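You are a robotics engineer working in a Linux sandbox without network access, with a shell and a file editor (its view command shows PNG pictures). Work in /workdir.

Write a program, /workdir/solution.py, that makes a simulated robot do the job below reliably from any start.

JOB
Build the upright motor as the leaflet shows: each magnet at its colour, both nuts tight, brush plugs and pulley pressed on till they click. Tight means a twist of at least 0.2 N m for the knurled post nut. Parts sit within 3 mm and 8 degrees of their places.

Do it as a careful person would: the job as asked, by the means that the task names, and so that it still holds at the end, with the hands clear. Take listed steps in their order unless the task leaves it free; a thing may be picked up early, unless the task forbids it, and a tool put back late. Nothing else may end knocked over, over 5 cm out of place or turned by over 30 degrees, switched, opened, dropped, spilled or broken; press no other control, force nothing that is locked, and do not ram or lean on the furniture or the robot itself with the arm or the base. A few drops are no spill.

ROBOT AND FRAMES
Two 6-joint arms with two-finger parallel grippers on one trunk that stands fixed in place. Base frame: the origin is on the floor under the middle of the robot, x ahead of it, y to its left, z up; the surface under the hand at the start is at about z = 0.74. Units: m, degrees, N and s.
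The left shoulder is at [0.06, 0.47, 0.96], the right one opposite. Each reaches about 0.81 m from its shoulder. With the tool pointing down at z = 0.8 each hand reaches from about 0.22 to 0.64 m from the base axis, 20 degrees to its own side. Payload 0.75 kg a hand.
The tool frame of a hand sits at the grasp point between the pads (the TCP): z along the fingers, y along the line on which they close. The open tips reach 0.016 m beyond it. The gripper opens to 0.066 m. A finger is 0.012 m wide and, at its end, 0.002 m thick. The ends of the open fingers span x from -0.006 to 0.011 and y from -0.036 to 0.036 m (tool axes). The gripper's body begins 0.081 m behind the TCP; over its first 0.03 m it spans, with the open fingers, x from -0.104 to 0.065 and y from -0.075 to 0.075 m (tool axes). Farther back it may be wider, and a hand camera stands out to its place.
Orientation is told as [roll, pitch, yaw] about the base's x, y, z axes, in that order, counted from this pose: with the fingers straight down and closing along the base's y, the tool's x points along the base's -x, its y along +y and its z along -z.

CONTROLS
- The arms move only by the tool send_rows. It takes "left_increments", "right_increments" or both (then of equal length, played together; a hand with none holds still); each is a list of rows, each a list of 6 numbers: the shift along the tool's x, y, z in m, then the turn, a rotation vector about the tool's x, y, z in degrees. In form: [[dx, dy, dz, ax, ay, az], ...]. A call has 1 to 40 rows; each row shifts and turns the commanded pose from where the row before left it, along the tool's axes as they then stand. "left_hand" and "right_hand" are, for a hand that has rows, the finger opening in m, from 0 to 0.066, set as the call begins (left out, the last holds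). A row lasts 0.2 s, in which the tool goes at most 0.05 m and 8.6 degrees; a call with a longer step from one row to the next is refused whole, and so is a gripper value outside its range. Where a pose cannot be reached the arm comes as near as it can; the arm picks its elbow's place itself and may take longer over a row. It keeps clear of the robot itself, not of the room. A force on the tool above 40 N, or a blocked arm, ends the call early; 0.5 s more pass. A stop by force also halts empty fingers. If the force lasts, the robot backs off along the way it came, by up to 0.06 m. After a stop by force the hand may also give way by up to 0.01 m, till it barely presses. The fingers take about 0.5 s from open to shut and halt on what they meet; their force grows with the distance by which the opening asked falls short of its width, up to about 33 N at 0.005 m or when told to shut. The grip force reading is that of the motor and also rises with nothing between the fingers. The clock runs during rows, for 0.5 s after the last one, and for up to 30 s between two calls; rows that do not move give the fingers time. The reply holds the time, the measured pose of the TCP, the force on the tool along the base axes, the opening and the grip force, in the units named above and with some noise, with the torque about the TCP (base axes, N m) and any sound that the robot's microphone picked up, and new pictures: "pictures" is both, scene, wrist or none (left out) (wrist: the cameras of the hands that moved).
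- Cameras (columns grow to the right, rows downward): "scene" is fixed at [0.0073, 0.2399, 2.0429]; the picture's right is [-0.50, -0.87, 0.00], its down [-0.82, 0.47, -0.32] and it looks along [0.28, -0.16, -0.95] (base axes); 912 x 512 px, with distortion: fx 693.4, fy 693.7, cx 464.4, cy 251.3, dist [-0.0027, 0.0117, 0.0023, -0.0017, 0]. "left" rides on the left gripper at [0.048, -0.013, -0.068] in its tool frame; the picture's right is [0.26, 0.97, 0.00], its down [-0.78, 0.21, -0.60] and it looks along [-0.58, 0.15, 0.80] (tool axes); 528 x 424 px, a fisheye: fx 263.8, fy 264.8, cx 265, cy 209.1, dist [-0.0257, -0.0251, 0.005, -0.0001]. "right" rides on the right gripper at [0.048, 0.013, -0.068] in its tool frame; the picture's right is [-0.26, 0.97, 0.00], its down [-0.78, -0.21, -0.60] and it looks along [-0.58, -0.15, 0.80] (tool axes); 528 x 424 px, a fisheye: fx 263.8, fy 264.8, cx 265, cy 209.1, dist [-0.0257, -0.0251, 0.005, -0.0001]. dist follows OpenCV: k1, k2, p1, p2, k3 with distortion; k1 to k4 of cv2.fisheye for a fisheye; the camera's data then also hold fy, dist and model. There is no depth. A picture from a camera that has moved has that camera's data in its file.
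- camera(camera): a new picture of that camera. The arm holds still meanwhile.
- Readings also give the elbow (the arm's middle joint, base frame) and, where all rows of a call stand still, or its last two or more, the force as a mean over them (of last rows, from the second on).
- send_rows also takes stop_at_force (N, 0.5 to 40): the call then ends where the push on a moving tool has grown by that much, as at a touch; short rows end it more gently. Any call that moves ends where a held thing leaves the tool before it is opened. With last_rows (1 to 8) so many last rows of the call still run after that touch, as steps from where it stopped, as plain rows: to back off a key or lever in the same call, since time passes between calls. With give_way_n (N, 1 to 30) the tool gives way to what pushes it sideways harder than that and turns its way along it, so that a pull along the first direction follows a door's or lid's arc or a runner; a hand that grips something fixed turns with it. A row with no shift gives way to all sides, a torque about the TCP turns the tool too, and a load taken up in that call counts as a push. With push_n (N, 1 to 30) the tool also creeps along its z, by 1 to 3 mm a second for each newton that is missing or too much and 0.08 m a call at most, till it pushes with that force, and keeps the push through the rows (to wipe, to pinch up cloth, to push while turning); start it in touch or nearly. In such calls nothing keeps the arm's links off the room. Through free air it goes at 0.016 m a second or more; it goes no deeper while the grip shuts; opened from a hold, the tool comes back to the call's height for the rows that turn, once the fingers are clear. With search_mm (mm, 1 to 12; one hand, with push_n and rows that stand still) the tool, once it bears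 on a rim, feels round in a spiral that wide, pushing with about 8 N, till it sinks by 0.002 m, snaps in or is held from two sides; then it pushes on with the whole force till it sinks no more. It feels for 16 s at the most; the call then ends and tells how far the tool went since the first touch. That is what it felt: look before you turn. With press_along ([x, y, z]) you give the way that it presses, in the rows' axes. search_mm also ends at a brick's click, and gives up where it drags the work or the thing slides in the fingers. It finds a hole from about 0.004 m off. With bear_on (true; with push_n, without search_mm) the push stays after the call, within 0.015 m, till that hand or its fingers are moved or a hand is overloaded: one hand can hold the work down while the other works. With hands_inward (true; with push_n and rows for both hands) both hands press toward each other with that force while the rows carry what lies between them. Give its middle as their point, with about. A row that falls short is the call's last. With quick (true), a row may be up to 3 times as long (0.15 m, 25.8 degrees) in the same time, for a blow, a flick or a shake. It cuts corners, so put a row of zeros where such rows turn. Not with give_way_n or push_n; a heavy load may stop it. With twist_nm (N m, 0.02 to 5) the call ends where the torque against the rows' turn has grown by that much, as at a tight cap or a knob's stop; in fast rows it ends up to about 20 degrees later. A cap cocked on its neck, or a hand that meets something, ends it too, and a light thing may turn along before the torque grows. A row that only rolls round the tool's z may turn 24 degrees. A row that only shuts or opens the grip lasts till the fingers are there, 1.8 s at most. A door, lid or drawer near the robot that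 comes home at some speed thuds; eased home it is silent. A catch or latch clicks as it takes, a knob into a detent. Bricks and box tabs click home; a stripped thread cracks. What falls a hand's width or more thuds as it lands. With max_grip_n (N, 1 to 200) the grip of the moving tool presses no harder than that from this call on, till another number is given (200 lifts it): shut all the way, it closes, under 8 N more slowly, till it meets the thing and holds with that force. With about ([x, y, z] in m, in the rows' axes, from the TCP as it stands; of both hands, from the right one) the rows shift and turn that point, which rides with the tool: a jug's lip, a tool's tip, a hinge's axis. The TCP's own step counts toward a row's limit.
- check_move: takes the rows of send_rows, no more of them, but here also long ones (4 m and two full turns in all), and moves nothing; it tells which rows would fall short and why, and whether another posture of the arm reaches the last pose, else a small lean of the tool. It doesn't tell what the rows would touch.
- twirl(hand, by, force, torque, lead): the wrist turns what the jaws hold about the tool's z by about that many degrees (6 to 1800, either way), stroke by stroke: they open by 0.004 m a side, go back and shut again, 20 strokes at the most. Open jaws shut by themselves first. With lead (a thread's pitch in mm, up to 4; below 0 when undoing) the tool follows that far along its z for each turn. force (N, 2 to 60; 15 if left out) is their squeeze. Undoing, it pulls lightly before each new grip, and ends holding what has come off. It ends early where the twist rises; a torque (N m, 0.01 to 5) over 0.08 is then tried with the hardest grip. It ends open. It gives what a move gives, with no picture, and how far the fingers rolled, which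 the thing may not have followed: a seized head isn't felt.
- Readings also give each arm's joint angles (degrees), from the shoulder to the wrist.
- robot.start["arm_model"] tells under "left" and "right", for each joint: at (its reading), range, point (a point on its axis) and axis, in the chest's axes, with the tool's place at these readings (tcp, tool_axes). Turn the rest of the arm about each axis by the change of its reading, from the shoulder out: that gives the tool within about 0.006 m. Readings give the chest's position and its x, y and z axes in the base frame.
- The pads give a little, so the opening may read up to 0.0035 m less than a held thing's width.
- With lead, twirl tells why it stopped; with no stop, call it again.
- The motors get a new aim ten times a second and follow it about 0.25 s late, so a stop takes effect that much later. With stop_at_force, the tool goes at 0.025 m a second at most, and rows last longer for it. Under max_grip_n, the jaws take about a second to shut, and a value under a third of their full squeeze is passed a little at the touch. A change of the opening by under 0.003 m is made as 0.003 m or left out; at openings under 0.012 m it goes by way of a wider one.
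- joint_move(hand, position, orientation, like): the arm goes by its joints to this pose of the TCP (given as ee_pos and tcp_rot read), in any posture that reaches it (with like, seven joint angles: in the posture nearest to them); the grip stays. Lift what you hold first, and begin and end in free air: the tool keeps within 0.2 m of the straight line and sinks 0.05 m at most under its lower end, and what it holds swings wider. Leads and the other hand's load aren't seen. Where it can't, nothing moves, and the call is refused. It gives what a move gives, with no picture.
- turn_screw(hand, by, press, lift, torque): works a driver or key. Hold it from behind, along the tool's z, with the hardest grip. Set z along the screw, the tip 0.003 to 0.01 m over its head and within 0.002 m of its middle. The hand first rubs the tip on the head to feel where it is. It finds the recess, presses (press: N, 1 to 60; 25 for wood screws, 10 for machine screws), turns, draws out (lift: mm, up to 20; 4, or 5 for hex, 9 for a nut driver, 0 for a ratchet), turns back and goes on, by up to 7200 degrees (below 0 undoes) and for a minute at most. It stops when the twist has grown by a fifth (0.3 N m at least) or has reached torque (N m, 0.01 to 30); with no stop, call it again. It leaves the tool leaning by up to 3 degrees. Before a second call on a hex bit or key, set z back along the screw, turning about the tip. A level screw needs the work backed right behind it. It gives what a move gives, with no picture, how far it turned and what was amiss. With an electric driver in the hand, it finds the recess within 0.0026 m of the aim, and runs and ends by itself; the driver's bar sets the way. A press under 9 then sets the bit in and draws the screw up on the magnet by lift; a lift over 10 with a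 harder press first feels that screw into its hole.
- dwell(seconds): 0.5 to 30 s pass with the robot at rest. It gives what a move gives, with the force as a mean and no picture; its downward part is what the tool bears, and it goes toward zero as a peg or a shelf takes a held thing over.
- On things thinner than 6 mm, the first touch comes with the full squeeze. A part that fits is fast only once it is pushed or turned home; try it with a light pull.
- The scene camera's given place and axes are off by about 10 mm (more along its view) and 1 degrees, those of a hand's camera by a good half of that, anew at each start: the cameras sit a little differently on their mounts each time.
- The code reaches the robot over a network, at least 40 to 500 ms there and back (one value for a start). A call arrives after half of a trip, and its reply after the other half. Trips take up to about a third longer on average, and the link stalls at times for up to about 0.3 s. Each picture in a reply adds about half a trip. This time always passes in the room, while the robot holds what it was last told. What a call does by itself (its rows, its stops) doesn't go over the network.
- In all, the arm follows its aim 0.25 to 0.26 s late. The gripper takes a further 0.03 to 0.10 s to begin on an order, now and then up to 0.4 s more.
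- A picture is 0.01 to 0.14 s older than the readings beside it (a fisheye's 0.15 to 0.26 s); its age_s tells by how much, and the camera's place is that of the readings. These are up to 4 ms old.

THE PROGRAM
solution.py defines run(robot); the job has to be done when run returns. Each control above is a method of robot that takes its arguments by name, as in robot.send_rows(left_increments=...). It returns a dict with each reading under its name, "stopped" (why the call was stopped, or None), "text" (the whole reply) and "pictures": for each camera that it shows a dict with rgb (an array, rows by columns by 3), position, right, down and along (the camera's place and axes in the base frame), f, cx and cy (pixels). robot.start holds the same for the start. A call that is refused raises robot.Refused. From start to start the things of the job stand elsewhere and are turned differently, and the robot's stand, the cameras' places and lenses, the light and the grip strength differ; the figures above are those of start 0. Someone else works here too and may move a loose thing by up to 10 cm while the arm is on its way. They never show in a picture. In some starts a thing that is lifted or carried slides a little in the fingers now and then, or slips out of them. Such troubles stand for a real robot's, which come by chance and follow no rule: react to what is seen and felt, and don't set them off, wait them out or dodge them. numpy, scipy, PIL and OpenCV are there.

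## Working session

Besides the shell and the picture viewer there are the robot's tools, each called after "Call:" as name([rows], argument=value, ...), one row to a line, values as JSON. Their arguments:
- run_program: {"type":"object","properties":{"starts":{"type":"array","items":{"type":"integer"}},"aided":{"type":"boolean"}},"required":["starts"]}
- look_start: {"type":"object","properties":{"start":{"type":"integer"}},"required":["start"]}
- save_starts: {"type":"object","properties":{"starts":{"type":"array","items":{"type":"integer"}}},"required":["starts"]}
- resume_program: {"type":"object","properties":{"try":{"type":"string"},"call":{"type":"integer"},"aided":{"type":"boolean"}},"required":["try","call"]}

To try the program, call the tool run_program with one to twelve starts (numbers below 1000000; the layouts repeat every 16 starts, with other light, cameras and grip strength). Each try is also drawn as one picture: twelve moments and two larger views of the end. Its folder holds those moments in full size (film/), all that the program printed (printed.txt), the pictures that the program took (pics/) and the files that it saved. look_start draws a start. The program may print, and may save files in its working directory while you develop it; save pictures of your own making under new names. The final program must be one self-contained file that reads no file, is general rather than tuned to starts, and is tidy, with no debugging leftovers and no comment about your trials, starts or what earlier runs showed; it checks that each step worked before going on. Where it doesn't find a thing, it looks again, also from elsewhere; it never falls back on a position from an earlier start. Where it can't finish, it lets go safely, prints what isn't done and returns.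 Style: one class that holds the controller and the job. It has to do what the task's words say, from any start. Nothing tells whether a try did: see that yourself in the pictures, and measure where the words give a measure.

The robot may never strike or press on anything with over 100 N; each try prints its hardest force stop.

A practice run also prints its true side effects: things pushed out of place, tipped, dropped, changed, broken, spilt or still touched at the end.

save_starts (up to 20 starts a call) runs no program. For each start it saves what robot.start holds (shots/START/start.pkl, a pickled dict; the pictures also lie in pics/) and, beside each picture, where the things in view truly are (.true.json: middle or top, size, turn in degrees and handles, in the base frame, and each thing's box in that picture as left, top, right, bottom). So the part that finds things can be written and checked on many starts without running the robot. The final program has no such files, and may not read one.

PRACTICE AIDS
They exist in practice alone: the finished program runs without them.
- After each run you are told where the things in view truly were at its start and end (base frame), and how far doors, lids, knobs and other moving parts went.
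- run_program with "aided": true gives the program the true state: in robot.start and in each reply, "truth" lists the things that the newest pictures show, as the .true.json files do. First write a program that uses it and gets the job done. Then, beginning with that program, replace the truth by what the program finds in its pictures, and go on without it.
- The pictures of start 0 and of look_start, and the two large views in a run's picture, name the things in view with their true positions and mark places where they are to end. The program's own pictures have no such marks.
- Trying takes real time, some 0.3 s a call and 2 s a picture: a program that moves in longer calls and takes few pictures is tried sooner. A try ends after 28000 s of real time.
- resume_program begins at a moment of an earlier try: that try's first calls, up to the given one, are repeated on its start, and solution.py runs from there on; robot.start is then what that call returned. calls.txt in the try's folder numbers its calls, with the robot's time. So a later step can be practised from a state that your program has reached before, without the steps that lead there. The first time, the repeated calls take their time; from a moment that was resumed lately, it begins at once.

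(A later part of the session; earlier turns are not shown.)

```bash
cd /workdir; cat src/a_geometry.py src/b_shapes.py
```

```text
"""Builds the upright motor. Lengths are in mm and angles in degrees; poses are 4 x 4 matrices."""
from itertools import product
from types import SimpleNamespace as Record

import cv2
import numpy as np
from scipy.optimize import least_squares
from scipy.spatial import ConvexHull, Delaunay, KDTree
from scipy.spatial.transform import Rotation

# ------------------------------------------------------------------ poses and arm kinematics

UPPER_ARM, ELBOW_BEND = np.hypot(300, 60), np.degrees(np.arctan2(60, 300))
FOREARM, WRIST_TO_TCP = 300.0, 199.7
POINTING_DOWN = np.diag([-1.0, 1, -1, 1])


def shift(x=0.0, y=0.0, z=0.0):
    pose = np.eye(4)
    pose[:3, 3] = x, y, z
    return pose


def turn(axis, angle):
    i, j = {'x': (1, 2), 'y': (2, 0), 'z': (0, 1)}[axis]
    pose = np.eye(4)
    pose[i, i] = pose[j, j] = np.cos(np.radians(angle))
    pose[j, i] = np.sin(np.radians(angle))
    pose[i, j] = -pose[j, i]
    return pose


def from_six(six):
    """Pose from a shift and a rotation vector."""
    pose = shift(*six[:3])
    pose[:3, :3] = cv2.Rodrigues(np.radians(np.asarray(six[3:], float)))[0]
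    return pose


def to_six(pose):
    return np.r_[pose[:3, 3], Rotation.from_matrix(pose[:3, :3]).as_rotvec(degrees=True)]


def invert(pose):
    result = np.eye(4)
    result[:3, :3] = pose[:3, :3].T
    result[:3, 3] = -pose[:3, 3] @ pose[:3, :3]
    return result


def apply(pose, points):
    return np.asarray(points, float) @ pose[:3, :3].T + pose[:3, 3]


def blend(a, b, share):
    """The pose that lies a share of the straight way from a to b."""
    return a @ from_six(share * to_six(invert(a) @ b))


def length(vectors):
    return np.linalg.norm(vectors, axis=-1)


def heading(vector):
    return np.degrees(np.arctan2(vector[1], vector[0]))


def wrap(angle):
    return (angle + 180) % 360 - 180


def tilt(pose):
    return np.degrees(np.arccos(np.clip(pose[2, 2], -1, 1)))


def lattice(spans, steps):
    axes = [np.arange(-(span // step), span // step + 1) * step for span, step in zip(spans, steps)]
    return np.stack([a.ravel() for a in np.meshgrid(*axes, indexing='ij')], 1)


def forward(shoulder, q):
    """Tool pose for the joint angles waist, shoulder, elbow, forearm roll, wrist pitch, wrist roll."""
    return (shift(*shoulder) @ turn('z', q[0]) @ turn('y', q[1]) @ shift(60, 0, 300) @ turn('y', q[2] - 90)
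            @ shift(FOREARM) @ turn('x', q[3]) @ turn('y', q[4]) @ turn('x', q[5]) @ shift(WRIST_TO_TCP)
            @ turn('y', 90))


def joints(shoulder, tool):
    """Joint angles for one tool pose or an array of them; out of reach the elbow comes out straight."""
    wrist = tool[..., :3, 3] - WRIST_TO_TCP * tool[..., :3, 2] - shoulder
    waist = np.arctan2(wrist[..., 1], wrist[..., 0])
    bend = np.arccos(np.clip((length(wrist) ** 2 - UPPER_ARM ** 2 - FOREARM ** 2) / (2 * UPPER_ARM * FOREARM), -1, 1))
    rise = (np.arctan2(wrist[..., 2], length(wrist[..., :2]))
            + np.arctan2(FOREARM * np.sin(bend), UPPER_ARM + FOREARM * np.cos(bend)))
    c, s, cd, sd = np.cos(waist), np.sin(waist), np.cos(bend - rise), np.sin(bend - rise)
    forearm = np.stack([np.stack(row, -1) for row in ((c * cd, s * cd, -sd), (-s, c, 0 * c), (c * sd, s * sd, cd))], -2)
    w = forearm @ tool[..., :3, :3]
    q = np.degrees(np.stack([waist, np.pi / 2 - rise, bend, np.arctan2(w[..., 1, 2], -w[..., 2, 2]),
                             np.arccos(np.clip(w[..., 0, 2], -1, 1)), np.arctan2(w[..., 0, 1], -w[..., 0, 0])], -1))
    return q + [0, -ELBOW_BEND, ELBOW_BEND, 0, 0, 0]


# ------------------------------------------------------------------ shapes
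# A body is a list of solids. Edges are rows of point, tangent and weight.

def arc_edge(at, radius, z, step, start=0, end=360):
    count = max(int(np.radians(end - start) * round(radius) / step), 3 if end - start < 360 else 14)
    a = np.radians(start + (end - start) * (np.arange(count) + 0.5) / count)
    return np.c_[at[0] + radius * np.cos(a), at[1] + radius * np.sin(a), z + 0 * a, -np.sin(a), np.cos(a), 0 * a]


def line_edge(a, b, step):
    a, way = np.array(a, float), np.subtract(b, a)
    count = max(int(round(length(way)) / step), 1)
    return np.c_[a + np.outer((np.arange(count) + 0.5) / count, way), np.tile(way / (length(way) + 1e-9), (count, 1))]


def polar(radius, angle):
    return radius * np.array([np.cos(np.radians(angle)), np.sin(np.radians(angle))])


def prism(radius, low, high, at=(0, 0), half=None, bore=0, holes=(), arc=None, edges='top bottom sides',
          step=1.5, weight=1.0):
    """An upright cylinder, tube or piece of a tube; with half, a box whose corners have that radius."""
    at = np.array(at, float)
    core = np.zeros(2) if half is None else np.subtract(half, radius)
    start, end = arc or (0, 360)
    if half is None:
        corners = [(at, start, end)]
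    else:
        corners = [(at + core * np.sign(polar(1, a + 45)), a, a + 90) for a in (0, 90, 180, 270)]

    def rim(z, with_holes):
        parts = [arc_edge(centre, radius, z, step, a, b) for centre, a, b in corners if radius > 1]
        if half is not None:
            parts += [line_edge([*(corners[i - 1][0] + polar(radius, a)), z], [*(centre + polar(radius, a)), z], step)
                      for i, (centre, a, _) in enumerate(corners)]
        if bore and (with_holes or bore > 10):
            parts.append(arc_edge(at, bore, z, step, start, end))
        parts += [line_edge([*(at + polar(bore, a)), z], [*(at + polar(radius, a)), z], step) for a in arc or ()]
        return parts + [arc_edge((x, y), r, z, 1.2) for x, y, r in holes if with_holes]

    lines = [np.zeros((0, 6))]
    lines += rim(high, True) if 'top' in edges else []
    lines += rim(low, 'hole' in edges) if 'bottom' in edges else []
    if 'sides' in edges:
        lines += [line_edge([*(at + polar(r, a)), low], [*(at + polar(r, a)), high], step)
                  for a in arc or () for r in (bore, radius)]
    lines = np.vstack(lines)
    skin = np.vstack(rim(0, False))[::max(round(2.5 / step), 1), :3]
    skin = np.vstack([skin + [0, 0, z] for z in np.linspace(low, high, int((high - low) / 4) + 2)])
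    solid = Record(planes=None, radius=radius, low=low, high=high, at=at, core=core, bore=bore, holes=holes, arc=arc,
                   corners=corners if 'sides' in edges else [], step=step, weight=weight,
                   lines=np.c_[lines, np.full(len(lines), weight)])
    lid = lattice(core + radius, (5, 5))
    lid = lid[within(solid, lid, 0)] + at
    solid.skin = np.vstack([skin, np.c_[lid, np.full(len(lid), high)]])
    return solid


def convex(vertices, lines=()):
    lines = np.vstack([np.zeros((0, 6)), *lines])
    return Record(planes=np.unique(ConvexHull(vertices).equations.round(6), axis=0), skin=np.array(vertices, float),
                  corners=[], lines=np.c_[lines, np.ones(len(lines))])


def within(solid, points, pad):
    """Which points, given from a prism's axis, lie in its cross-section."""
    inside = length(np.maximum(np.abs(points) - solid.core, 0)) < solid.radius + pad
    if solid.bore:
        inside &= length(points) > solid.bore - pad
    for x, y, r in solid.holes:
        inside &= length(points + solid.at - (x, y)) > r - pad
    if solid.arc:
        off = wrap(np.degrees(np.arctan2(points[..., 1], points[..., 0])) - sum(solid.arc) / 2)
        inside &= np.abs(off) < (solid.arc[1] - solid.arc[0]) / 2 + np.degrees(pad / solid.radius)
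    return inside


def outline(body, eye):
    """A body's edges, with the outlines that its round sides have from the eye."""
    found = []
    for solid in body:
        found.append(solid.lines)
        for centre, start, end in solid.corners:
            way = eye[:2] - centre
            if length(way) > 1.05 * solid.radius:
                for side in (1, -1):
                    angle = heading(way) + side * np.degrees(np.arccos(solid.radius / length(way)))
                    if (angle - start) % 360 <= end - start:
                        point = centre + polar(solid.radius, angle)
                        line = line_edge([*point, solid.low], [*point, solid.high], solid.step)
                        found.append(np.c_[line, np.full(len(line), solid.weight)])
    return np.vstack(found)


def hidden(body, points, eye, pad=-0.15):
    """Which points have a solid of the body between them and the eye."""
    result = np.zeros(len(points), bool)
    way = eye - points
    rise, run = np.where(np.abs(way[:, 2]) < 1e-6, 1e-6, way[:, 2]), length(way[:, :2]) ** 2 + 1e-9
    for solid in body:
        if solid.planes is not None:
            rate = way @ solid.planes[:, :3].T
            t = (pad - points @ solid.planes[:, :3].T - solid.planes[:, 3]) / np.where(np.abs(rate) < 1e-9, 1e-9, rate)
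            result |= np.where(rate < 0, t, 0).max(1).clip(0) < np.where(rate >= 0, t, 1).min(1).clip(None, 1)
        elif solid.high - solid.low > 0.35:
            origin = points[:, :2] - solid.at
            b = (origin * way[:, :2]).sum(1)
            square = b * b - run * (length(origin) ** 2 - (length(solid.core) + solid.radius + pad) ** 2)
            root = np.sqrt(np.maximum(square, 0))
            low, high = (solid.low - pad - points[:, 2]) / rise, (solid.high + pad - points[:, 2]) / rise
            enter = np.maximum(np.maximum((-b - root) / run, np.minimum(low, high)), 0)
            leave = np.minimum(np.minimum((-b + root) / run, np.maximum(low, high)), 1)
            i = np.flatnonzero((square > 0) & (leave > enter) & ~result)
            if len(i):
                t = enter[i, None] + (leave - enter)[i, None] * np.linspace(0.01, 0.99, 14)
                result[i] = within(solid, origin[i, None] + t[..., None] * way[i, None, :2], pad).any(1)
    return result


def skin_of(body):
    return np.vstack([solid.skin for solid in body])


def finger(side):
    """One finger, with its inner face at y = 0."""
    def mirrored(points):
        return np.array(points, float) * [1, side, 1]

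    a, b, c, d, e = mirrored([(-1.53, -0.06, 16), (8.13, -0.06, 16), (8.13, 2.22, 16), (-23.55, 6.09, -44),
                              (16.12, 19.55, -24)])
    lines = [line_edge(a + (b - a) * 0.12, b + (a - b) * 0.12, 0.85), line_edge(a + (d - a) * 0.02, d, 1.55),
             line_edge(c + (e - c) * 0.03, e, 1.4)]
    blade = [(x, y, 16) for x in (-1.53, 8.13) for y in (-0.06, 2.22)]
    blade += [(x, y, -64) for x in (-30.9, 24.1) for y in (8.1, 36.9)]
    root = [(x, y, z) for x, z in ((17.5, -36), (25.5, -41), (31.5, -46), (33.5, -56), (31.5, -70), (0, -80),
                                   (-34.5, -80), (-28.5, -58)) for y in (7, 9 - z / 2)]
    return [convex(mirrored(blade), lines), convex(mirrored(root))]


FINGERS = {side: finger(side) for side in (1, -1)}


def fingers(opening):
    body = []
    for side, solids in FINGERS.items():
        offset = np.array([0, side * opening / 2, 0])
        for solid in solids:
            planes = solid.planes.copy()
            planes[:, 3] -= planes[:, :3] @ offset
            body.append(Record(planes=planes, skin=solid.skin + offset, corners=[],
                               lines=solid.lines + [*offset, 0, 0, 0, 0]))
    return body


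HOUSING = [convex([(x, side * y, z) for x, y, z in corners for side in (1, -1)]) for corners in (
    [(side * x, y, z) for side in (1, -1) for x, y in ((23, 75), (34, 20)) for z in (-75, -95)],
    [(-20, 15, -100), (-103, 23, -93), (-113, 23, -120), (-70, 23, -140), (-20, 15, -135)],
    [(30, 25, -72), (52, 25, -65), (64, 25, -76), (60, 25, -90), (30, 25, -90)],
    [(x, 32, z) for x in (-30, 30) for z in (-95, -230)])]
HOUSING_CORNERS = skin_of(HOUSING)

PLATE_TOP, POST_Y, POST_TOP, STUD_TOP = 14.0, 46.0, 74.5, 92.0
FOOT_FACE = [prism(7, 5, 10, half=(45.1, 65.1), step=3, weight=0.4),
             prism(0, 14, 14.1, at=(-37.05, 0), half=(4.7, 26.2), edges='top', step=2),
             prism(25.1, 14, 14.4, edges='top'),
             *[prism(5.9, 14, 14.1, at=(-25.05, y), half=(10.9, 10.9), edges='top', step=2) for y in (45.4, -45.4)]]
FOOT = [*FOOT_FACE,
        prism(7, 9, 13.9, half=(42, 62), edges='', step=3),
        prism(7.6, 14.4, 23.5, bore=3.2, edges='top sides'),
        prism(19, 14.4, 22.6, bore=16.45, edges='top', weight=0.5),
        *[prism(24.4, 14.4, 22.6, bore=19, arc=(a - 38, a + 38), edges='top', weight=0.5) for a in (0, 180)],
        *[prism(4.84, 14, POST_TOP, at=(0, y), step=2) for y in (POST_Y, -POST_Y)],
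        *[prism(2.96, POST_TOP, 90.8, at=(0, y), edges='top sides') for y in (POST_Y, -POST_Y)]]
```

```bash
cd /workdir; cat src/c_vision.py src/d_parts.py
```

```text
# ------------------------------------------------------------------ vision

def make_view(picture, camera, obstacles=()):
    """A hand camera's picture, its pose, and the (body, pose) pairs that stand in front of it."""
    smooth = cv2.GaussianBlur(picture['rgb'].astype(np.float32), (0, 0), 0.6)
    return Record(lens=picture, smooth=smooth, camera=camera, obstacles=list(obstacles), maps={})


def project(view, points):
    lens, p = view.lens, apply(invert(view.camera), points)
    k, off_axis = lens['dist'], length(p[..., :2]) + 1e-12
    angle = np.minimum(np.arctan2(off_axis, p[..., 2]), 1.3)
    a = angle * angle
    scale = angle * (1 + a * (k[0] + a * (k[1] + a * (k[2] + a * k[3])))) / off_axis
    return np.stack([lens['f'] * p[..., 0] * scale + lens['cx'], lens['fy'] * p[..., 1] * scale + lens['cy']], -1)


def in_picture(view, pixels, margin=4):
    rows, columns = view.smooth.shape[:2]
    u, v = pixels[..., 0], pixels[..., 1]
    return ((u > margin) & (v > margin) & (u < columns - 1 - margin) & (v < rows - 1 - margin)
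            & (np.hypot(u - view.lens['cx'], v - view.lens['cy']) < view.lens['f'] - 4 - margin))


def in_sight(view, points, others=(), pad=0.4):
    seen = in_picture(view, project(view, points))
    for body, pose in [*view.obstacles, *others]:
        back = invert(pose)
        seen[seen] = ~hidden(body, apply(back, points[seen]), apply(back, view.camera[:3, 3]), pad)
    return seen


def colours_at(view, pixels):
    grid = pixels.reshape(len(pixels), -1, 2).astype(np.float32)
    found = cv2.remap(view.smooth, grid[..., 0], grid[..., 1], cv2.INTER_LINEAR, borderMode=cv2.BORDER_REPLICATE)
    return found.reshape(*pixels.shape[:-1], 3)


def visible_edges(view, body, pose, others=()):
    """Points on the edges in sight, their pixels, their normals in the picture and their weights."""
    eye = apply(invert(pose), view.camera[:3, 3])
    edges = outline(body, eye)
    edges = edges[~hidden(body, edges[:, :3], eye)]
    edges = edges[in_sight(view, apply(pose, edges[:, :3]), others)]
    points = apply(pose, edges[:, :3])
    pixels = project(view, points)
    along = (project(view, points + 0.05 * edges[:, 3:6] @ pose[:3, :3].T) - pixels) / 0.05
    scale = length(along) + 1e-9
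    return points, pixels, along[:, ::-1] * [1, -1] / scale[:, None], edges[:, 6] * np.minimum(scale / 1.5, 1)


def nearest_edges(view, pixels, normals, reach):
    """Distance along each normal to the best edge in the picture, and that edge's strength."""
    steps = np.arange(-reach - 1.5, reach + 1.51, 0.5)
    across = pixels[:, None] + steps[None, :, None] * normals[:, None]
    profile = sum(colours_at(view, across + k * (normals[:, ::-1] * [-1, 1])[:, None]) for k in (-1, 0, 1)) / 3
    slope, steps = length(profile[:, 4:] - profile[:, :-4]) / 2, steps[2:-2]
    middle = slope[:, 1:-1]
    peak = (middle >= slope[:, :-2]) & (middle > slope[:, 2:]) & (middle > 3)
    merit = np.where(peak, np.minimum(middle, 30) ** 0.7 * np.exp(-0.5 * (steps[1:-1] / (0.7 * reach)) ** 2), 0)
    i, k = np.arange(len(pixels)), merit.argmax(1) + 1
    a, b, c = slope[i, k - 1], slope[i, k], slope[i, k + 1]
    distance = steps[k] + np.clip(0.25 * (a - c) / np.minimum(a - 2 * b + c, -1e-6), -0.25, 0.25)
    return distance, np.where(merit.max(1) > 0, b, 0)


def edge_maps(view, blur):
    """Edge strength in eight directions, blurred by so many pixels."""
    if not view.maps:
        gx, gy = (cv2.Sobel(view.smooth, cv2.CV_32F, *order, scale=1 / 8) for order in ((1, 0), (0, 1)))
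        xx, yy, xy = (gx * gx).sum(2), (gy * gy).sum(2), (gx * gy).sum(2)
        strength = np.sqrt(xx + yy)
        strength = np.clip((strength - 1.5) / (strength + 6), 0, 1)
        view.maps[0] = [(strength * (np.maximum(((xx - yy) * c + 2 * xy * s) / (xx + yy + 1e-6), 0) ** 2 - 0.2))
                        for c, s in (polar(1, 45 * k).astype(np.float32) for k in range(8))]
    if blur not in view.maps:
        view.maps[blur] = np.stack([cv2.GaussianBlur(m, (0, 0), blur) for m in view.maps[0]])
    return view.maps[blur]


def search(views, body, poses, shifts, blur, others=(), samples=100):
    """Each of the poses under the shift that matches the pictures best, the best match first."""
    matches = []
    for pose in poses:
        total, count = np.zeros(len(shifts)), 0
        for view in views:
            found = visible_edges(view, body, pose, others)
            if len(found[0]) > 5:
                stride = -(-len(found[0]) // samples)
                points, _, normals, weights = (a[::stride] for a in found)
                way = np.round(np.arctan2(normals[:, 1], normals[:, 0]) * 8 / np.pi).astype(int) % 8
                pixels = project(view, points + shifts[:, None])
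                inside = in_picture(view, pixels)
                u, v = np.moveaxis(np.where(inside[..., None], pixels + 0.5, 0).astype(int), -1, 0)
                total += (edge_maps(view, blur)[way, v, u] * inside) @ weights * stride
                count += weights.sum() * stride
        matches.append((total.max() / (count + 5), shift(*shifts[total.argmax()]) @ pose))
    return [pose for _, pose in sorted(matches, key=lambda match: -match[0])]


def fit(views, body, pose, spread, others=(), frame=None, prior=None, reaches=(4, 3, 2, 2)):
    """Fits a body's edges to the pictures. Spread is how far it may lie from the prior, along and about the frame.

    The result tells the pose, the share of the edges that were found there, and the weight of those in sight.
    """
    prior = pose if prior is None else prior
    frame = prior if frame is None else frame
    back, stiffness = invert(frame), 1 / np.square(spread, dtype=float)
    state = to_six(back @ pose @ invert(prior) @ frame)
    result = Record(pose=pose, support=0.0, seen=0.0)
    for reach in reaches:
        rows = [np.zeros((0, 9))]
        for view in views:
            points, pixels, normals, weights = visible_edges(view, body, result.pose, others)
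            if len(points):
                gain = np.stack([((project(view, points + 0.05 * axis) - pixels) * normals).sum(1) / 0.05
                                 for axis in frame[:3, :3].T], 1)
                rows.append(np.c_[gain, np.radians(np.cross(apply(back, points) - state[:3], gain)),
                                  np.transpose(nearest_edges(view, pixels, normals, reach)), weights])
        rows = np.vstack(rows)
        if len(rows) < 6:
            return Record(pose=result.pose, support=0.0, seen=0.0)
        gain, (distance, strength, weights) = rows[:, :6], rows[:, 6:].T
        step = np.zeros(6)
        for scale in reach / np.arange(1, 5):
            trust = weights * np.minimum(strength, 16) / 16 / (1 + ((distance - gain @ step) / scale) ** 2)
            step = np.linalg.solve(gain.T @ (gain * trust[:, None]) + np.diag(stiffness),
                                   gain.T @ (trust * distance) - stiffness * state)
        state = to_six(shift(*(state[:3] + step[:3])) @ from_six([0, 0, 0, *step[3:]]) @ from_six([0, 0, 0, *state[3:]]))
        matched = (strength > 4) * np.exp(-((distance - gain @ step) / 1.1) ** 4)
        result = Record(pose=frame @ from_six(state) @ back @ prior, support=weights @ matched / weights.sum(),
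                        seen=weights.sum())
    return result


def best_fit(views, body, poses, spread, others=(), **options):
    return max((fit(views, body, pose, spread, others, **options) for pose in poses),
               key=lambda found: found.support * found.seen / (found.seen + 10))


def table_map(view, corner, size, cell, height):
    """The picture laid onto a level plane: log colours by cell, and which cells are in sight."""
    x, y = np.meshgrid(*(corner[i] + cell * np.arange(size[i]) for i in (0, 1)), indexing='ij')
    points = np.stack([x, y, np.full(x.shape, height)], -1)
    seen = in_sight(view, points.reshape(-1, 3), pad=1.5).reshape(x.shape)
    return np.log(colours_at(view, project(view, points)) + 6), seen


def foot_pattern(yaw, cell):
    """The foot from above, in log colours against the table."""
    span = int(84 / cell)
    x, y, _ = np.moveaxis(apply(turn('z', -yaw), cell * lattice((span, span, 0), (1, 1, 1))), -1, 0)
    pattern = np.ones((len(x), 3))
    pattern[(abs(x) < 45) & (abs(y) < 65)] = 0.4, 0.63, 0.77
    pattern[np.hypot(x, y) < 25] = 0.35
    pattern[np.hypot(x + 25, y - 45) < 12] = 1.1, 0.42, 0.5
    pattern[np.hypot(x + 25, y + 45) < 12] = 0.35, 0.55, 1.3
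    pattern[(abs(x + 37) < 5) & (abs(y) < 26)] = 0.95, 0.85, 0.5
    return np.log(pattern).reshape(2 * span + 1, 2 * span + 1, 3)


def spot_foot(view, table):
    """Finds the foot anywhere on the table, in a picture whose pose may be some degrees off."""
    def hue_first(image):
        return (image - 0.7 * image.mean(-1, keepdims=True)).astype(np.float32)

    corner, cell = np.array([120.0, -450.0]), 3.0
    image, seen = table_map(view, corner, (220, 300), cell, table + PLATE_TOP)
    image[~seen] = np.median(image[seen], 0)
    guesses = []
    for yaw in range(0, 360, 10):
        pattern = hue_first(foot_pattern(yaw, cell))
        match = cv2.matchTemplate(hue_first(image), pattern, cv2.TM_CCOEFF_NORMED)
        at = np.unravel_index(match.argmax(), match.shape)
        guesses.append((match.max(), shift(*(corner + cell * np.add(at, len(pattern) // 2)), table) @ turn('z', yaw)))
    guess = max(guesses, key=lambda found: found[0])[1]
    sight = (guess[:3, 3] - view.camera[:3, 3]) / length(guess[:3, 3] - view.camera[:3, 3])
    shifts = (lattice((7, 7, 0), (1.4, 1.4, 1))[None] + np.outer(np.arange(-24, 25, 6), sight)[:, None]).reshape(-1, 3)
    poses = [guess @ from_six([0, 0, 0, *angles]) for angles in lattice((4, 4, 6), (4, 4, 3))]
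    pose = search([view], FOOT, poses, shifts, 1.5, samples=70)[0]
    return refit_foot(view, pose, FOOT, 5)


def refit_foot(view, pose, body, doubt, others=()):
    """Fits the foot from a pose that is off by about so many mm."""
    pose = search([view], body, [pose], lattice((doubt,) * 3, (doubt / 5,) * 3), 1.2, others)[0]
    return fit([view], body, pose, [doubt] * 3 + [doubt / 2] * 3, others, reaches=(4, 3, 3, 2, 2))


def locate_camera(picture, nominal, opening):
    """The camera's true pose on the tool, from where the fingers appear in its picture."""
    view, body = make_view(picture, np.eye(4)), fingers(opening)
    pose = search([view], body, [invert(nominal)], lattice((18,) * 3, (1.2,) * 3), 2.0, samples=70)[0]
    found = fit([view], body, pose, [10] * 3 + [1.5] * 3, frame=np.eye(4), prior=invert(nominal), reaches=(6, 4, 3, 2, 2))
    return Record(pose=invert(found.pose), support=found.support)


# ------------------------------------------------------------------ the parts
# A part's frame has its origin under its middle and z upward as it sits in the motor.

ALL_ROUND, TWO_WAYS = range(0, 360, 15), (0, 180)


def kind(body, width, hold, spins=ALL_ROUND, bearings=(0,), raised=0, ends=()):
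    """Width and hold: the span and the point that the fingertips take. Spins: turns about z that change nothing."""
    return Record(body=body, skin=skin_of(body), width=width, hold=np.array(hold, float), spins=spins,
                  bearings=bearings, raised=raised, ends=ends)


KINDS = {
    'ring': kind([prism(29, 0, 32, bore=26.4, step=2)], 58, (0, 0, 16)),
    'magnet': kind([prism(25.4, 0, 39, bore=19.8, arc=(-47.5, 47.5))], 37.4, (17.2, 0, 30.5), (0,), TWO_WAYS),
    'armature': kind([prism(2, 0, 12.8, edges='sides'), prism(17.8, 12.8, 41.3), prism(18, 44.1, 51.2),
                      prism(4.4, 51.2, 51.7, edges='top'), prism(2.9, 51.2, 85, edges='top sides', step=1),
                      prism(1.9, 85, 96.5, edges='sides', step=1), prism(1.05, 96.5, 98, edges='top')], 36, (0, 0, 42.5)),
    'collar': kind([prism(7.5, 0, 8, bore=3.6, step=1)], 15, (0, 0, 1.2)),
    'bridge': kind([prism(8, 0, 8, half=(58, 14), step=2,
                          holes=[(0, 0, 3.5), (14.5, 0, 3), (-14.5, 0, 3), (POST_Y, 0, 3.6), (-POST_Y, 0, 3.6)])],
                   28, (0, 0, 1.2), TWO_WAYS, ends=(45, -45)),
    'nut': kind([prism(6, 0, 3, edges=''), prism(12.3, 3, 13, bore=3.2, step=1)], 24.6, (0, 0, 3.5)),
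    'plug': kind([prism(2.6, 0, 17, step=1), prism(6.5, 17, 31, step=1)], 13, (0, 0, 20), raised=5),
    'pulley': kind([prism(14, 0, 1.8, step=1.2), prism(11, 1.8, 10.2, edges=''), prism(14, 10.2, 12, bore=2.8, step=1.2)],
                   28, (0, 0, 1.2)),
    'block': kind([prism(0, 0, 22, half=(25, 62), step=3, holes=[(0, 33, 5.5), (0, -13.5, 3.2), (0, -46, 3.2)])],
                  50, (0, 0, 11), (0,)),
}
FINGERTIP = np.array([3.3, 0, 16])
SHAFT_TOP, SHOULDER, BRIDGE_TOP = 112.5, 99.5, 83.0

# The leaflet's steps: name, kind, seat on the foot, and the mouths on the way down (height, play, on the shaft).
STEPS = (
    ('ring', 'ring', shift(z=13.5), [(22.6, 1.3, False)]),
    ('red magnet', 'magnet', shift(z=16) @ turn('z', 90), [(45.5, 1.5, False), (22.6, 1.0, False)]),
    ('blue magnet', 'magnet', shift(z=16) @ turn('z', -90), [(45.5, 1.5, False), (22.6, 1.0, False)]),
    ('armature', 'armature', shift(z=14.4), [(42, 2.0, False), (23, 0.9, False)]),
    ('collar', 'collar', shift(z=66.4), [(SHAFT_TOP, 2.0, True), (SHOULDER, 0.9, True)]),
    ('bridge', 'bridge', shift(z=75) @ turn('z', 90), [(SHAFT_TOP, 2.0, True), (SHOULDER, 1.5, False), (STUD_TOP, 0.9, False)]),
    ('left nut', 'nut', shift(0, POST_Y, BRIDGE_TOP), [(STUD_TOP, 0.9, False)]),
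    ('right nut', 'nut', shift(0, -POST_Y, BRIDGE_TOP), [(STUD_TOP, 0.9, False)]),
    ('left plug', 'plug', shift(0, 14.5, 66.4), [(BRIDGE_TOP, 0.7, False)]),
    ('right plug', 'plug', shift(0, -14.5, 66.4), [(BRIDGE_TOP, 0.7, False)]),
    ('pulley', 'pulley', shift(z=SHOULDER), [(SHAFT_TOP, 1.0, True)]))


def grips_on(part_kind, lying):
    """Tool poses in the part's frame, each with whether it is exact enough to put the part in.

    A lying part is taken with the fingertips past its widest line.
    """
    hold = part_kind.hold + [0, 0, part_kind.raised * lying]
    leans = [side * lean for side in (1, -1) for lean in (35, 40, 45, 50, *range(60, 141, 10))] if lying else range(-40, 41, 5)
    for lean, bearing, along, skew in product(leans, part_kind.bearings, (0, *part_kind.ends),
                                              (0,) if part_kind.spins is ALL_ROUND else (0, 10, -10)):
        depth = 2.2 + 2.8 * np.sin(np.radians(lean)) ** 8 if lying else 0
        yield (shift(*hold) @ shift(along) @ turn('z', bearing) @ turn('x', skew) @ turn('y', -lean) @ POINTING_DOWN
               @ shift(*[0, 0, depth] - FINGERTIP)), not (along or skew)


def equivalents(part_kind, poses, skews=(0,)):
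    """For each of the poses, all those that look the same and can be gripped as well."""
    spins = part_kind.spins
    if spins is ALL_ROUND and tilt(poses[0]) > 45:
        spins = np.add.outer(TWO_WAYS, skews).ravel()
    return np.array(poses)[:, None] @ np.array([turn('z', spin) for spin in spins])


def clearance(body, pose, cloud):
    """About how far a body of convex solids stays from a cloud of points."""
    local = apply(invert(pose), cloud[length(cloud - pose[:3, 3]) < 200])
    return min((local @ solid.planes[:, :3].T + solid.planes[:, 3]).max(1).min(initial=50) for solid in body)
```

```bash
cd /workdir; cat src/e_control.py
```

```text
# ------------------------------------------------------------------ the controller and the job

HANDS = {'left': 1, 'right': -1}
WIDE_OPEN = 66.0
JOINT_OFFSET_SPREAD = np.array([2.0, 1, 1, 3, 2, 3])
DECK_FRONT, DECK_TOP = 173.0, 866.0
SET_DOWN_COST = 5.0
NUT_GRIP, NUT_OPENING = 92.5, 36.0
JOINT_STIFFNESS = np.array([43, 265, 227, 78, 37, 10.4])  # N m a radian


def cheapest_chain(start, table, seat):
    """Stances (station, carry, place) from the start to the seat, with up to two stops on the table between."""
    relay = table.costs.min(2)
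    remaining, onward = [seat.costs.min((1, 2))], []
    for _ in range(2):
        onward.append(relay + remaining[-1][:, None])
        remaining.append((relay + onward[-1].min(0)).min(1) + SET_DOWN_COST)
    totals = start.costs.min((1, 2)) + np.array(remaining)
    if totals.min() == np.inf:
        return None
    stops, carry = np.unravel_index(totals.argmin(), totals.shape)
    chain = [(start, carry, 0)]
    for costs in onward[:stops][::-1]:
        place = (relay[carry] + costs.min(0)).argmin()
        chain += [(table, carry, place), (table, costs[:, place].argmin(), place)]
        carry = chain[-1][1]
    return chain + [(seat, carry, 0)]


class Mishap(Exception):
    """A step went wrong."""


class MotorBuilder:
    """Drives both arms and puts the motor together."""

    def __init__(self, robot):
        self.robot, self.reply = robot, robot.start
        self.table = 740.0
        self.foot = None
        self.sightings = []
        self.arms = {}
        self.parts = [Record(name=name, kind=KINDS[kind_name], seat=seat, mouths=mouths, pose=None, fitted=False)
                      for name, kind_name, seat, mouths in (*STEPS, ('block', 'block', None, None))]
        self.armature = self.parts[3]
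        chest = shift(*np.multiply(robot.start['chest position'], 1000))
        for hand in HANDS:
            shoulder = apply(chest, np.multiply(robot.start['arm_model'][hand]['point'][1], 1000))
            self.arms[hand] = Record(shoulder=shoulder, offsets=np.zeros(6), command=self.reading(hand), mount=None,
                                     held=None, parked=False)

    # ---------------------------------------------------------- readings

    def call(self, control, **arguments):
        self.reply = getattr(self.robot, control)(**arguments)
        return self.reply

    def reading(self, hand):
        pose = shift(*np.multiply(self.reply[hand + '_ee_pos'], 1000))
        pose[:3, :3] = Rotation.from_euler('xyz', self.reply[hand + '_tcp_rot'], degrees=True).as_matrix()
        return pose @ POINTING_DOWN

    def angles(self, hand):
        """The joint angles as the motors read them."""
        return joints(self.arms[hand].shoulder, self.reading(hand))

    def tool(self, hand):
        """Where the tool truly is."""
        arm = self.arms[hand]
        return forward(arm.shoulder, self.angles(hand) + arm.offsets)

    def opening(self, hand):
        return 1000 * self.reply[hand + '_gripper_width']

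    def look(self, hand):
        self.send(hand, [], pictures='wrist')
        picture, tool = self.reply['pictures'][hand], self.tool(hand)
        return make_view(picture, tool @ self.arms[hand].mount, [(fingers(self.opening(hand)), tool)])

    # ---------------------------------------------------------- motion

    def send(self, hand, commands, rest=1, opening=None, **options):
        """Plays poses, given as the motors are to read them, one to a row."""
        arm = self.arms[hand]
        waypoints, commands = [arm.command, *commands], []
        for a, b in zip(waypoints, waypoints[1:]):
            step = to_six(invert(a) @ b)
            count = int(max(length(step[:3]) / 45, length(step[3:]) / 8)) + 1
            commands += [blend(a, b, (i + 1) / count) for i in range(count)]
        commands += waypoints[-1:] * rest
        if opening is not None:
            options[hand + '_hand'] = float(np.clip(opening, 0, WIDE_OPEN)) / 1000
        for first in range(0, len(commands), 40):
            rows, reached = [], arm.command
            for command in commands[first:first + 40]:
                step = to_six(invert(reached) @ command)
                step = np.r_[step[:3].round(1), step[3:].round(2)]
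                reached = reached @ from_six(step)
                rows.append((step / [1000, 1000, 1000, 1, 1, 1]).tolist())
            self.call('send_rows', **{hand + '_increments': rows}, **options)
            arm.command, arm.parked = self.reading(hand) if self.reply['stopped'] else reached, False
            self.debug('stopped', None, None, None, self.reply['stopped']) if self.reply['stopped'] else None
            self.debug('reach', None, None, None, [l for l in self.reply['text'].split('\n') if 'reach' in l]) if 'out of reach' in self.reply['text'] else None
            if arm.held and self.opening(hand) < arm.held.kind.width - 5:
                part, arm.held = arm.held, None
                raise Mishap(f'the {part.name} slipped out of the fingers')
            if self.reply['stopped']:
                return False
        return True

    def swing(self, hand, goal, **options):
        """Moves by the joints to a true pose."""
        arm = self.arms[hand]
        start, end = joints(arm.shoulder, arm.command), joints(arm.shoulder, goal) - arm.offsets
        samples = [forward(arm.shoulder, q) for q in np.linspace(start, end, 9)]
        steps = np.array([to_six(invert(a) @ b) for a, b in zip(samples, samples[1:])])
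        count = int(8 * max(length(steps[:, :3]).max() / 35, length(steps[:, 3:]).max() / 7)) + 1
        path = [forward(arm.shoulder, q) for q in np.linspace(start, end, count + 1)[1:]]
        return self.send(hand, path, **options)

    def park(self, hand):
        side = HANDS[hand]
        if not self.arms[hand].parked:
            self.travel(hand, shift(300, side * 420, self.table + 260) @ turn('z', -side * 12) @ POINTING_DOWN, rest=0)
            self.arms[hand].parked = True

    def make_way_for(self, hand):
        for other in HANDS:
            if other != hand:
                self.park(other)

    def viewpoint(self, hand, target, distance, bearing=0, slant=25, roll=0):
        """Tool pose that puts the target into the clear part of the picture, seen from the shoulder's side."""
        arm = self.arms[hand]
        facing = turn('z', heading(target - arm.shoulder) + bearing)
        for lean in range(slant - 20, 50, 3):
            tool = facing @ turn('y', -lean) @ turn('z', roll) @ POINTING_DOWN
            sight = apply(tool @ turn('y', -20), [0, 0, distance])
            tool[:3, 3] = target - sight - apply(tool, arm.mount[:3, 3])
            tool[:3, 3] += sight / sight[2] * max(self.table + 155 - tool[2, 3], 0)
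            if length(apply(tool, [0, 0, -WRIST_TO_TCP]) - arm.shoulder) < 575:
                break
        return tool

    # ---------------------------------------------------------- calibration

    def calibrate_camera(self, hand):
        picture = self.robot.start['pictures'][hand]
        camera = shift(*np.multiply(picture['position'], 1000))
        camera[:3, :3] = Rotation.from_matrix(np.transpose([picture[k] for k in ('right', 'down', 'along')])).as_matrix()
        found = locate_camera(picture, invert(self.reading(hand)) @ camera, self.opening(hand))
        self.arms[hand].mount = found.pose
        return found

    def note_sighting(self, hand, view, pose):
        """Adds a view of the foot, then solves for the foot's place and for both arms' joint offsets."""
        self.sightings.append((hand, self.angles(hand), invert(view.camera) @ pose))

        def unpack(x):
            return shift(*x[:3]) @ turn('z', x[3]), {'left': x[4:10], 'right': x[10:]}

        def errors(x):
            foot, offsets = unpack(x)
            found = [(x[2] - 740) / 3, x[4:10] / JOINT_OFFSET_SPREAD, x[10:] / JOINT_OFFSET_SPREAD]
            for side, q, seen in self.sightings:
                arm = self.arms[side]
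                error = to_six(invert(foot) @ forward(arm.shoulder, q + offsets[side]) @ arm.mount @ seen)
                found.append(error / [0.5, 0.5, 0.5, 0.25, 0.25, 0.2])
            return np.hstack(found)

        foot = pose if self.foot is None else self.foot
        start = np.r_[foot[:3, 3], heading(foot[:2, 0]), self.arms['left'].offsets, self.arms['right'].offsets]
        self.foot, offsets = unpack(least_squares(errors, start, loss='soft_l1', f_scale=2).x)
        self.table = self.foot[2, 3]
        for side in HANDS:
            self.arms[side].offsets = offsets[side]

    def calibrate_arm(self, hand):
        """Learns how far the arm's joints lie from their readings by looking at the foot from several sides."""
        side = HANDS[hand]
        for x, y in ((430, 0), (430, 130), (430, -130), (330, 0), (530, 0)):
            target = np.array([x, y, self.table]) if self.foot is None else self.foot[:3, 3] + [x - 430, y, 0]
            self.swing(hand, self.viewpoint(hand, target, 290))
            view = self.look(hand)
            found = spot_foot(view, self.table)
            self.debug('spot', view, FOOT, found, hand)
            if found.support > 0.6 and found.seen > 100:
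                break
        else:
            return False
        self.note_sighting(hand, view, found.pose)
        for distance, bearing, slant, roll in ((235, 0, 35, 50), (235, 0, 35, -50), (240, -20, 45, 0), (240, 20, 25, 0)):
            self.swing(hand, self.viewpoint(hand, self.foot[:3, 3], distance, side * bearing, slant, roll))
            view = self.look(hand)
            found = refit_foot(view, self.foot, FOOT, 8)
            self.debug('calibrate', None, FOOT, found, to_six(invert(self.foot) @ found.pose))
            if found.support > 0.7 and found.seen > 100:
                self.note_sighting(hand, view, found.pose)
        return True

    # ---------------------------------------------------------- fine motion

    def glide(self, hand, goal, pace=8.0, **options):
        """Moves straight to a true pose, taking the joints' present lag along."""
        arm = self.arms[hand]
        start = self.tool(hand)
        lag = joints(arm.shoulder, arm.command) - joints(arm.shoulder, start)
        way = to_six(invert(start) @ goal)
        count = int(max(length(way[:3]) / pace, length(way[3:]) / 5)) + 1
        path = [joints(arm.shoulder, blend(start, goal, share)) for share in np.linspace(0, 1, count + 1)[1:]]
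        return self.send(hand, [forward(arm.shoulder, q + lag) for q in path], **options)

    def settle(self, hand, goal, tolerance=1.2, tries=8):
        """Corrects the arm in free air until the fingertips are at a true pose."""
        arm = self.arms[hand]
        wanted = joints(arm.shoulder, goal) - arm.offsets
        for _ in range(tries):
            off = to_six(invert(goal @ shift(*FINGERTIP)) @ self.tool(hand) @ shift(*FINGERTIP))
            if length(off[:3]) < tolerance and length(off[3:]) < 0.7:
                return True
            command, now = joints(arm.shoulder, arm.command), self.angles(hand)
            error = wanted - now
            command = command + 0.8 * error
            if length(off[:3]) < 4 and length(off[3:]) < 0.7:
                command = self.steer(hand, joints(arm.shoulder, arm.command), FINGERTIP, -0.7 * goal[:3, :3] @ off[:3])
            self.bounce(hand, command)
        self.debug('unsettled', None, None, None, off)
        return False

    def steer(self, hand, q, point, way):
        """Joint angles that move a point on the tool a short way by elbow and wrist, which have the least play."""
        shoulder = self.arms[hand].shoulder
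        rates = [apply(forward(shoulder, q + 0.01 * unit) - forward(shoulder, q), point) / 0.01 for unit in np.eye(6)[2:5]]
        return q + np.r_[0, 0, np.linalg.solve(np.transpose(rates), way), 0]

    def bounce(self, hand, q, height=22.0):
        """Comes down onto the joint angles from above, which takes up the play and repeats better than a small step."""
        shoulder = self.arms[hand].shoulder
        up = joints(shoulder, self.reachable(hand, shift(z=height) @ forward(shoulder, q), 600)) - q
        shares = (1, 1, 1, 0.7, 0.45, 0.3, 0.15, 0)
        return self.send(hand, [forward(shoulder, q + share * up) for share in shares], give_way_n=30)

    def reachable(self, hand, tool, reach=590):
        """The pose, drawn toward the shoulder as far as is needed to reach it."""
        wrist = apply(tool, [0, 0, -WRIST_TO_TCP]) - self.arms[hand].shoulder
        spare = min(np.sqrt(reach ** 2 - wrist[2] ** 2) / length(wrist[:2]) - 1, 0)
        return shift(*(spare * wrist[:2])) @ tool

    def aloft(self, hand, tool):
        """The pose, raised until the hand and what it holds pass over everything on the table."""
        points = skin_of(fingers(WIDE_OPEN) + HOUSING)
        held = self.arms[hand].held
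        if held:
            points = np.vstack([points, apply(invert(held.grip), held.kind.skin)])
        return self.reachable(hand, shift(z=max(self.table + 128 - apply(tool, points)[:, 2].min(), 0)) @ tool)

    def travel(self, hand, goal, **options):
        """Goes up, across and down to a true pose."""
        arm = self.arms[hand]

        def upright_way(tool):
            heights = np.arange(0, self.aloft(hand, tool)[2, 3] - tool[2, 3], 14)
            return [self.reachable(hand, shift(z=height) @ tool, 594) for height in heights]

        start = self.tool(hand)
        ends = [joints(arm.shoulder, self.aloft(hand, tool)) for tool in (start, goal)]
        count = int(np.abs(ends[1] - ends[0]) @ [1 / 3, 1 / 5, 1 / 5, 1 / 9, 1 / 9, 1 / 9]) + 2
        across = [self.aloft(hand, forward(arm.shoulder, q)) for q in np.linspace(*ends, count)]
        path = upright_way(start)[1:] + across + upright_way(goal)[::-1]
        return self.send(hand, [forward(arm.shoulder, joints(arm.shoulder, tool) - arm.offsets) for tool in path], **options)

    # ---------------------------------------------------------- planning

    def strain(self, hand, tools):
        """How awkward tool poses are for an arm; infinite where it cannot work."""
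        shoulder = self.arms[hand].shoulder
        q, reach = joints(shoulder, tools), length(tools[..., :3, 3] - WRIST_TO_TCP * tools[..., :3, 2] - shoulder)
        cost = ((np.maximum(reach - 550, 0) / 25) ** 2 + (np.maximum(40 - q[..., 4], 0) / 15) ** 2
                + (q[..., 3] / 100) ** 2 + (q[..., 5] / 130) ** 2 + 7.5 * (1 + tools[..., 2, 2]) + 30 * tools[..., 2, 1] ** 2)
        lowest = (tools[..., 2, :3] @ HOUSING_CORNERS.T).min(-1) + tools[..., 2, 3]
        works = ((reach < 592) & (reach > 250) & (q[..., 4] > 18) & (q[..., 4] < 118) & (np.abs(q[..., 3]) < 130)
                 & (np.abs(q[..., 5]) < 165) & (lowest > self.table + 10))
        return np.where(works, cost, np.inf)

    def scenery(self, without=None):
        """The bodies that stand on the table, with their poses."""
        return [(FOOT, self.foot)] + [(part.kind.body, part.pose) for part in self.parts
                                      if part is not without and part.pose is not None]

    def cloud(self, without):
        return np.vstack([apply(pose, skin_of(body)) for body, pose in self.scenery(without)])

    def crowding(self, hand, tool, opening, cloud):
        """The cost of having the hand so near to the robot's own body and to other things."""
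        arm, jaws = self.arms[hand], fingers(opening)
        points = apply(forward(arm.shoulder, joints(arm.shoulder, tool) - arm.offsets), skin_of(jaws + HOUSING))
        if ((points[:, 0] < DECK_FRONT) & (points[:, 2] < DECK_TOP)).any():
            return np.inf
        room = min(clearance(jaws, tool, cloud), clearance(HOUSING, tool, cloud) - 4)
        return np.inf if room < 1.2 else (max(7 - room, 0) / 2.5) ** 2

    def free_opening(self, hand, tool, part):
        """How wide the fingers can open round a part without coming near anything else."""
        cloud = self.cloud(part)
        openings = [min(part.kind.width + spare, WIDE_OPEN) for spare in (26, 20, 15, 11, 8, 5)]
        return min(openings, key=lambda opening: self.crowding(hand, tool, opening, cloud)
                   - opening * (0.125 - abs(tool[2, 1])))

    def free_places(self, part, pose):
        """Poses like this one, shifted and turned, on bare table within the area that the parts came from."""
        middle = apply(pose, part.kind.skin.mean(0))
        radius = length(apply(pose, part.kind.skin)[:, :2] - middle[:2]).max()
        spots = self.foot[:2, 3] + lattice((300, 300), (30, 30))
        spots = spots[self.area.find_simplex(spots) >= 0]
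        spots = spots[KDTree(self.cloud(part)[:, :2]).query(spots)[0] > radius + 25]
        yaws = (0,) if part.kind.spins is ALL_ROUND and tilt(pose) < 45 else range(0, 360, 20)
        return [pose] + [shift(*spot) @ turn('z', yaw) @ shift(*-middle[:2]) @ pose for spot in spots for yaw in yaws]

    def route(self, part):
        """The next carry of a part: to its seat, or to a place on the table from which the rest is easier.

        The chain of stances is chosen by strain; crowding, which takes longer to reckon, is added for those chosen.
        """
        kind, cloud = part.kind, self.cloud(part)
        carries = [(hand, *grip) for hand in HANDS for grip in grips_on(kind, tilt(part.pose) > 45)]

        def station(poses, rise, spare):
            costs = [np.maximum(*(self.strain(hand, shift(z=z) @ poses @ grip) for z in (0, rise))) for hand, grip, _ in carries]
            return Record(poses=poses, costs=np.array(costs), opening=kind.width + spare, checked=set())

        start = station(equivalents(kind, [part.pose], range(-32, 33, 8)), 40, 8)
        table = station(equivalents(kind, self.free_places(part, part.pose)), 40, 10)
        seat = station(equivalents(kind, [shift(z=3) @ self.foot @ part.seat]), part.mouths[0][0] - part.seat[2, 3] + 11, 5)
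        seat.costs[[not exact for _, _, exact in carries]] = np.inf
        settled = False
        while not settled:
            chain, settled = cheapest_chain(start, table, seat), True
            if not chain:
                raise Mishap(f'no arm can take the {part.name} to its place')
            for stop, carry, place in chain:
                stance = carry, place, stop.costs[carry, place].argmin()
                if stance not in stop.checked:
                    hand, grip, _ = carries[carry]
                    stop.costs[stance] += self.crowding(hand, stop.poses[stance[1:]] @ grip, stop.opening, cloud)
                    stop.checked.add(stance)
                    settled = False
        begin, end = (stop.poses[place, stop.costs[carry, place].argmin()] for stop, carry, place in chain[:2])
        hand, grip, _ = carries[chain[0][1]]
        self.debug('route', None, None, None, (part.name, [(carries[c][0][0], round(stop.costs[c, p].min(), 1)) for stop, c, p in chain]))
        return Record(hand=hand, grip=grip, start=begin, end=end, seat=None if chain[1][0] is table
                      else invert(self.foot) @ shift(z=-3) @ end)
```

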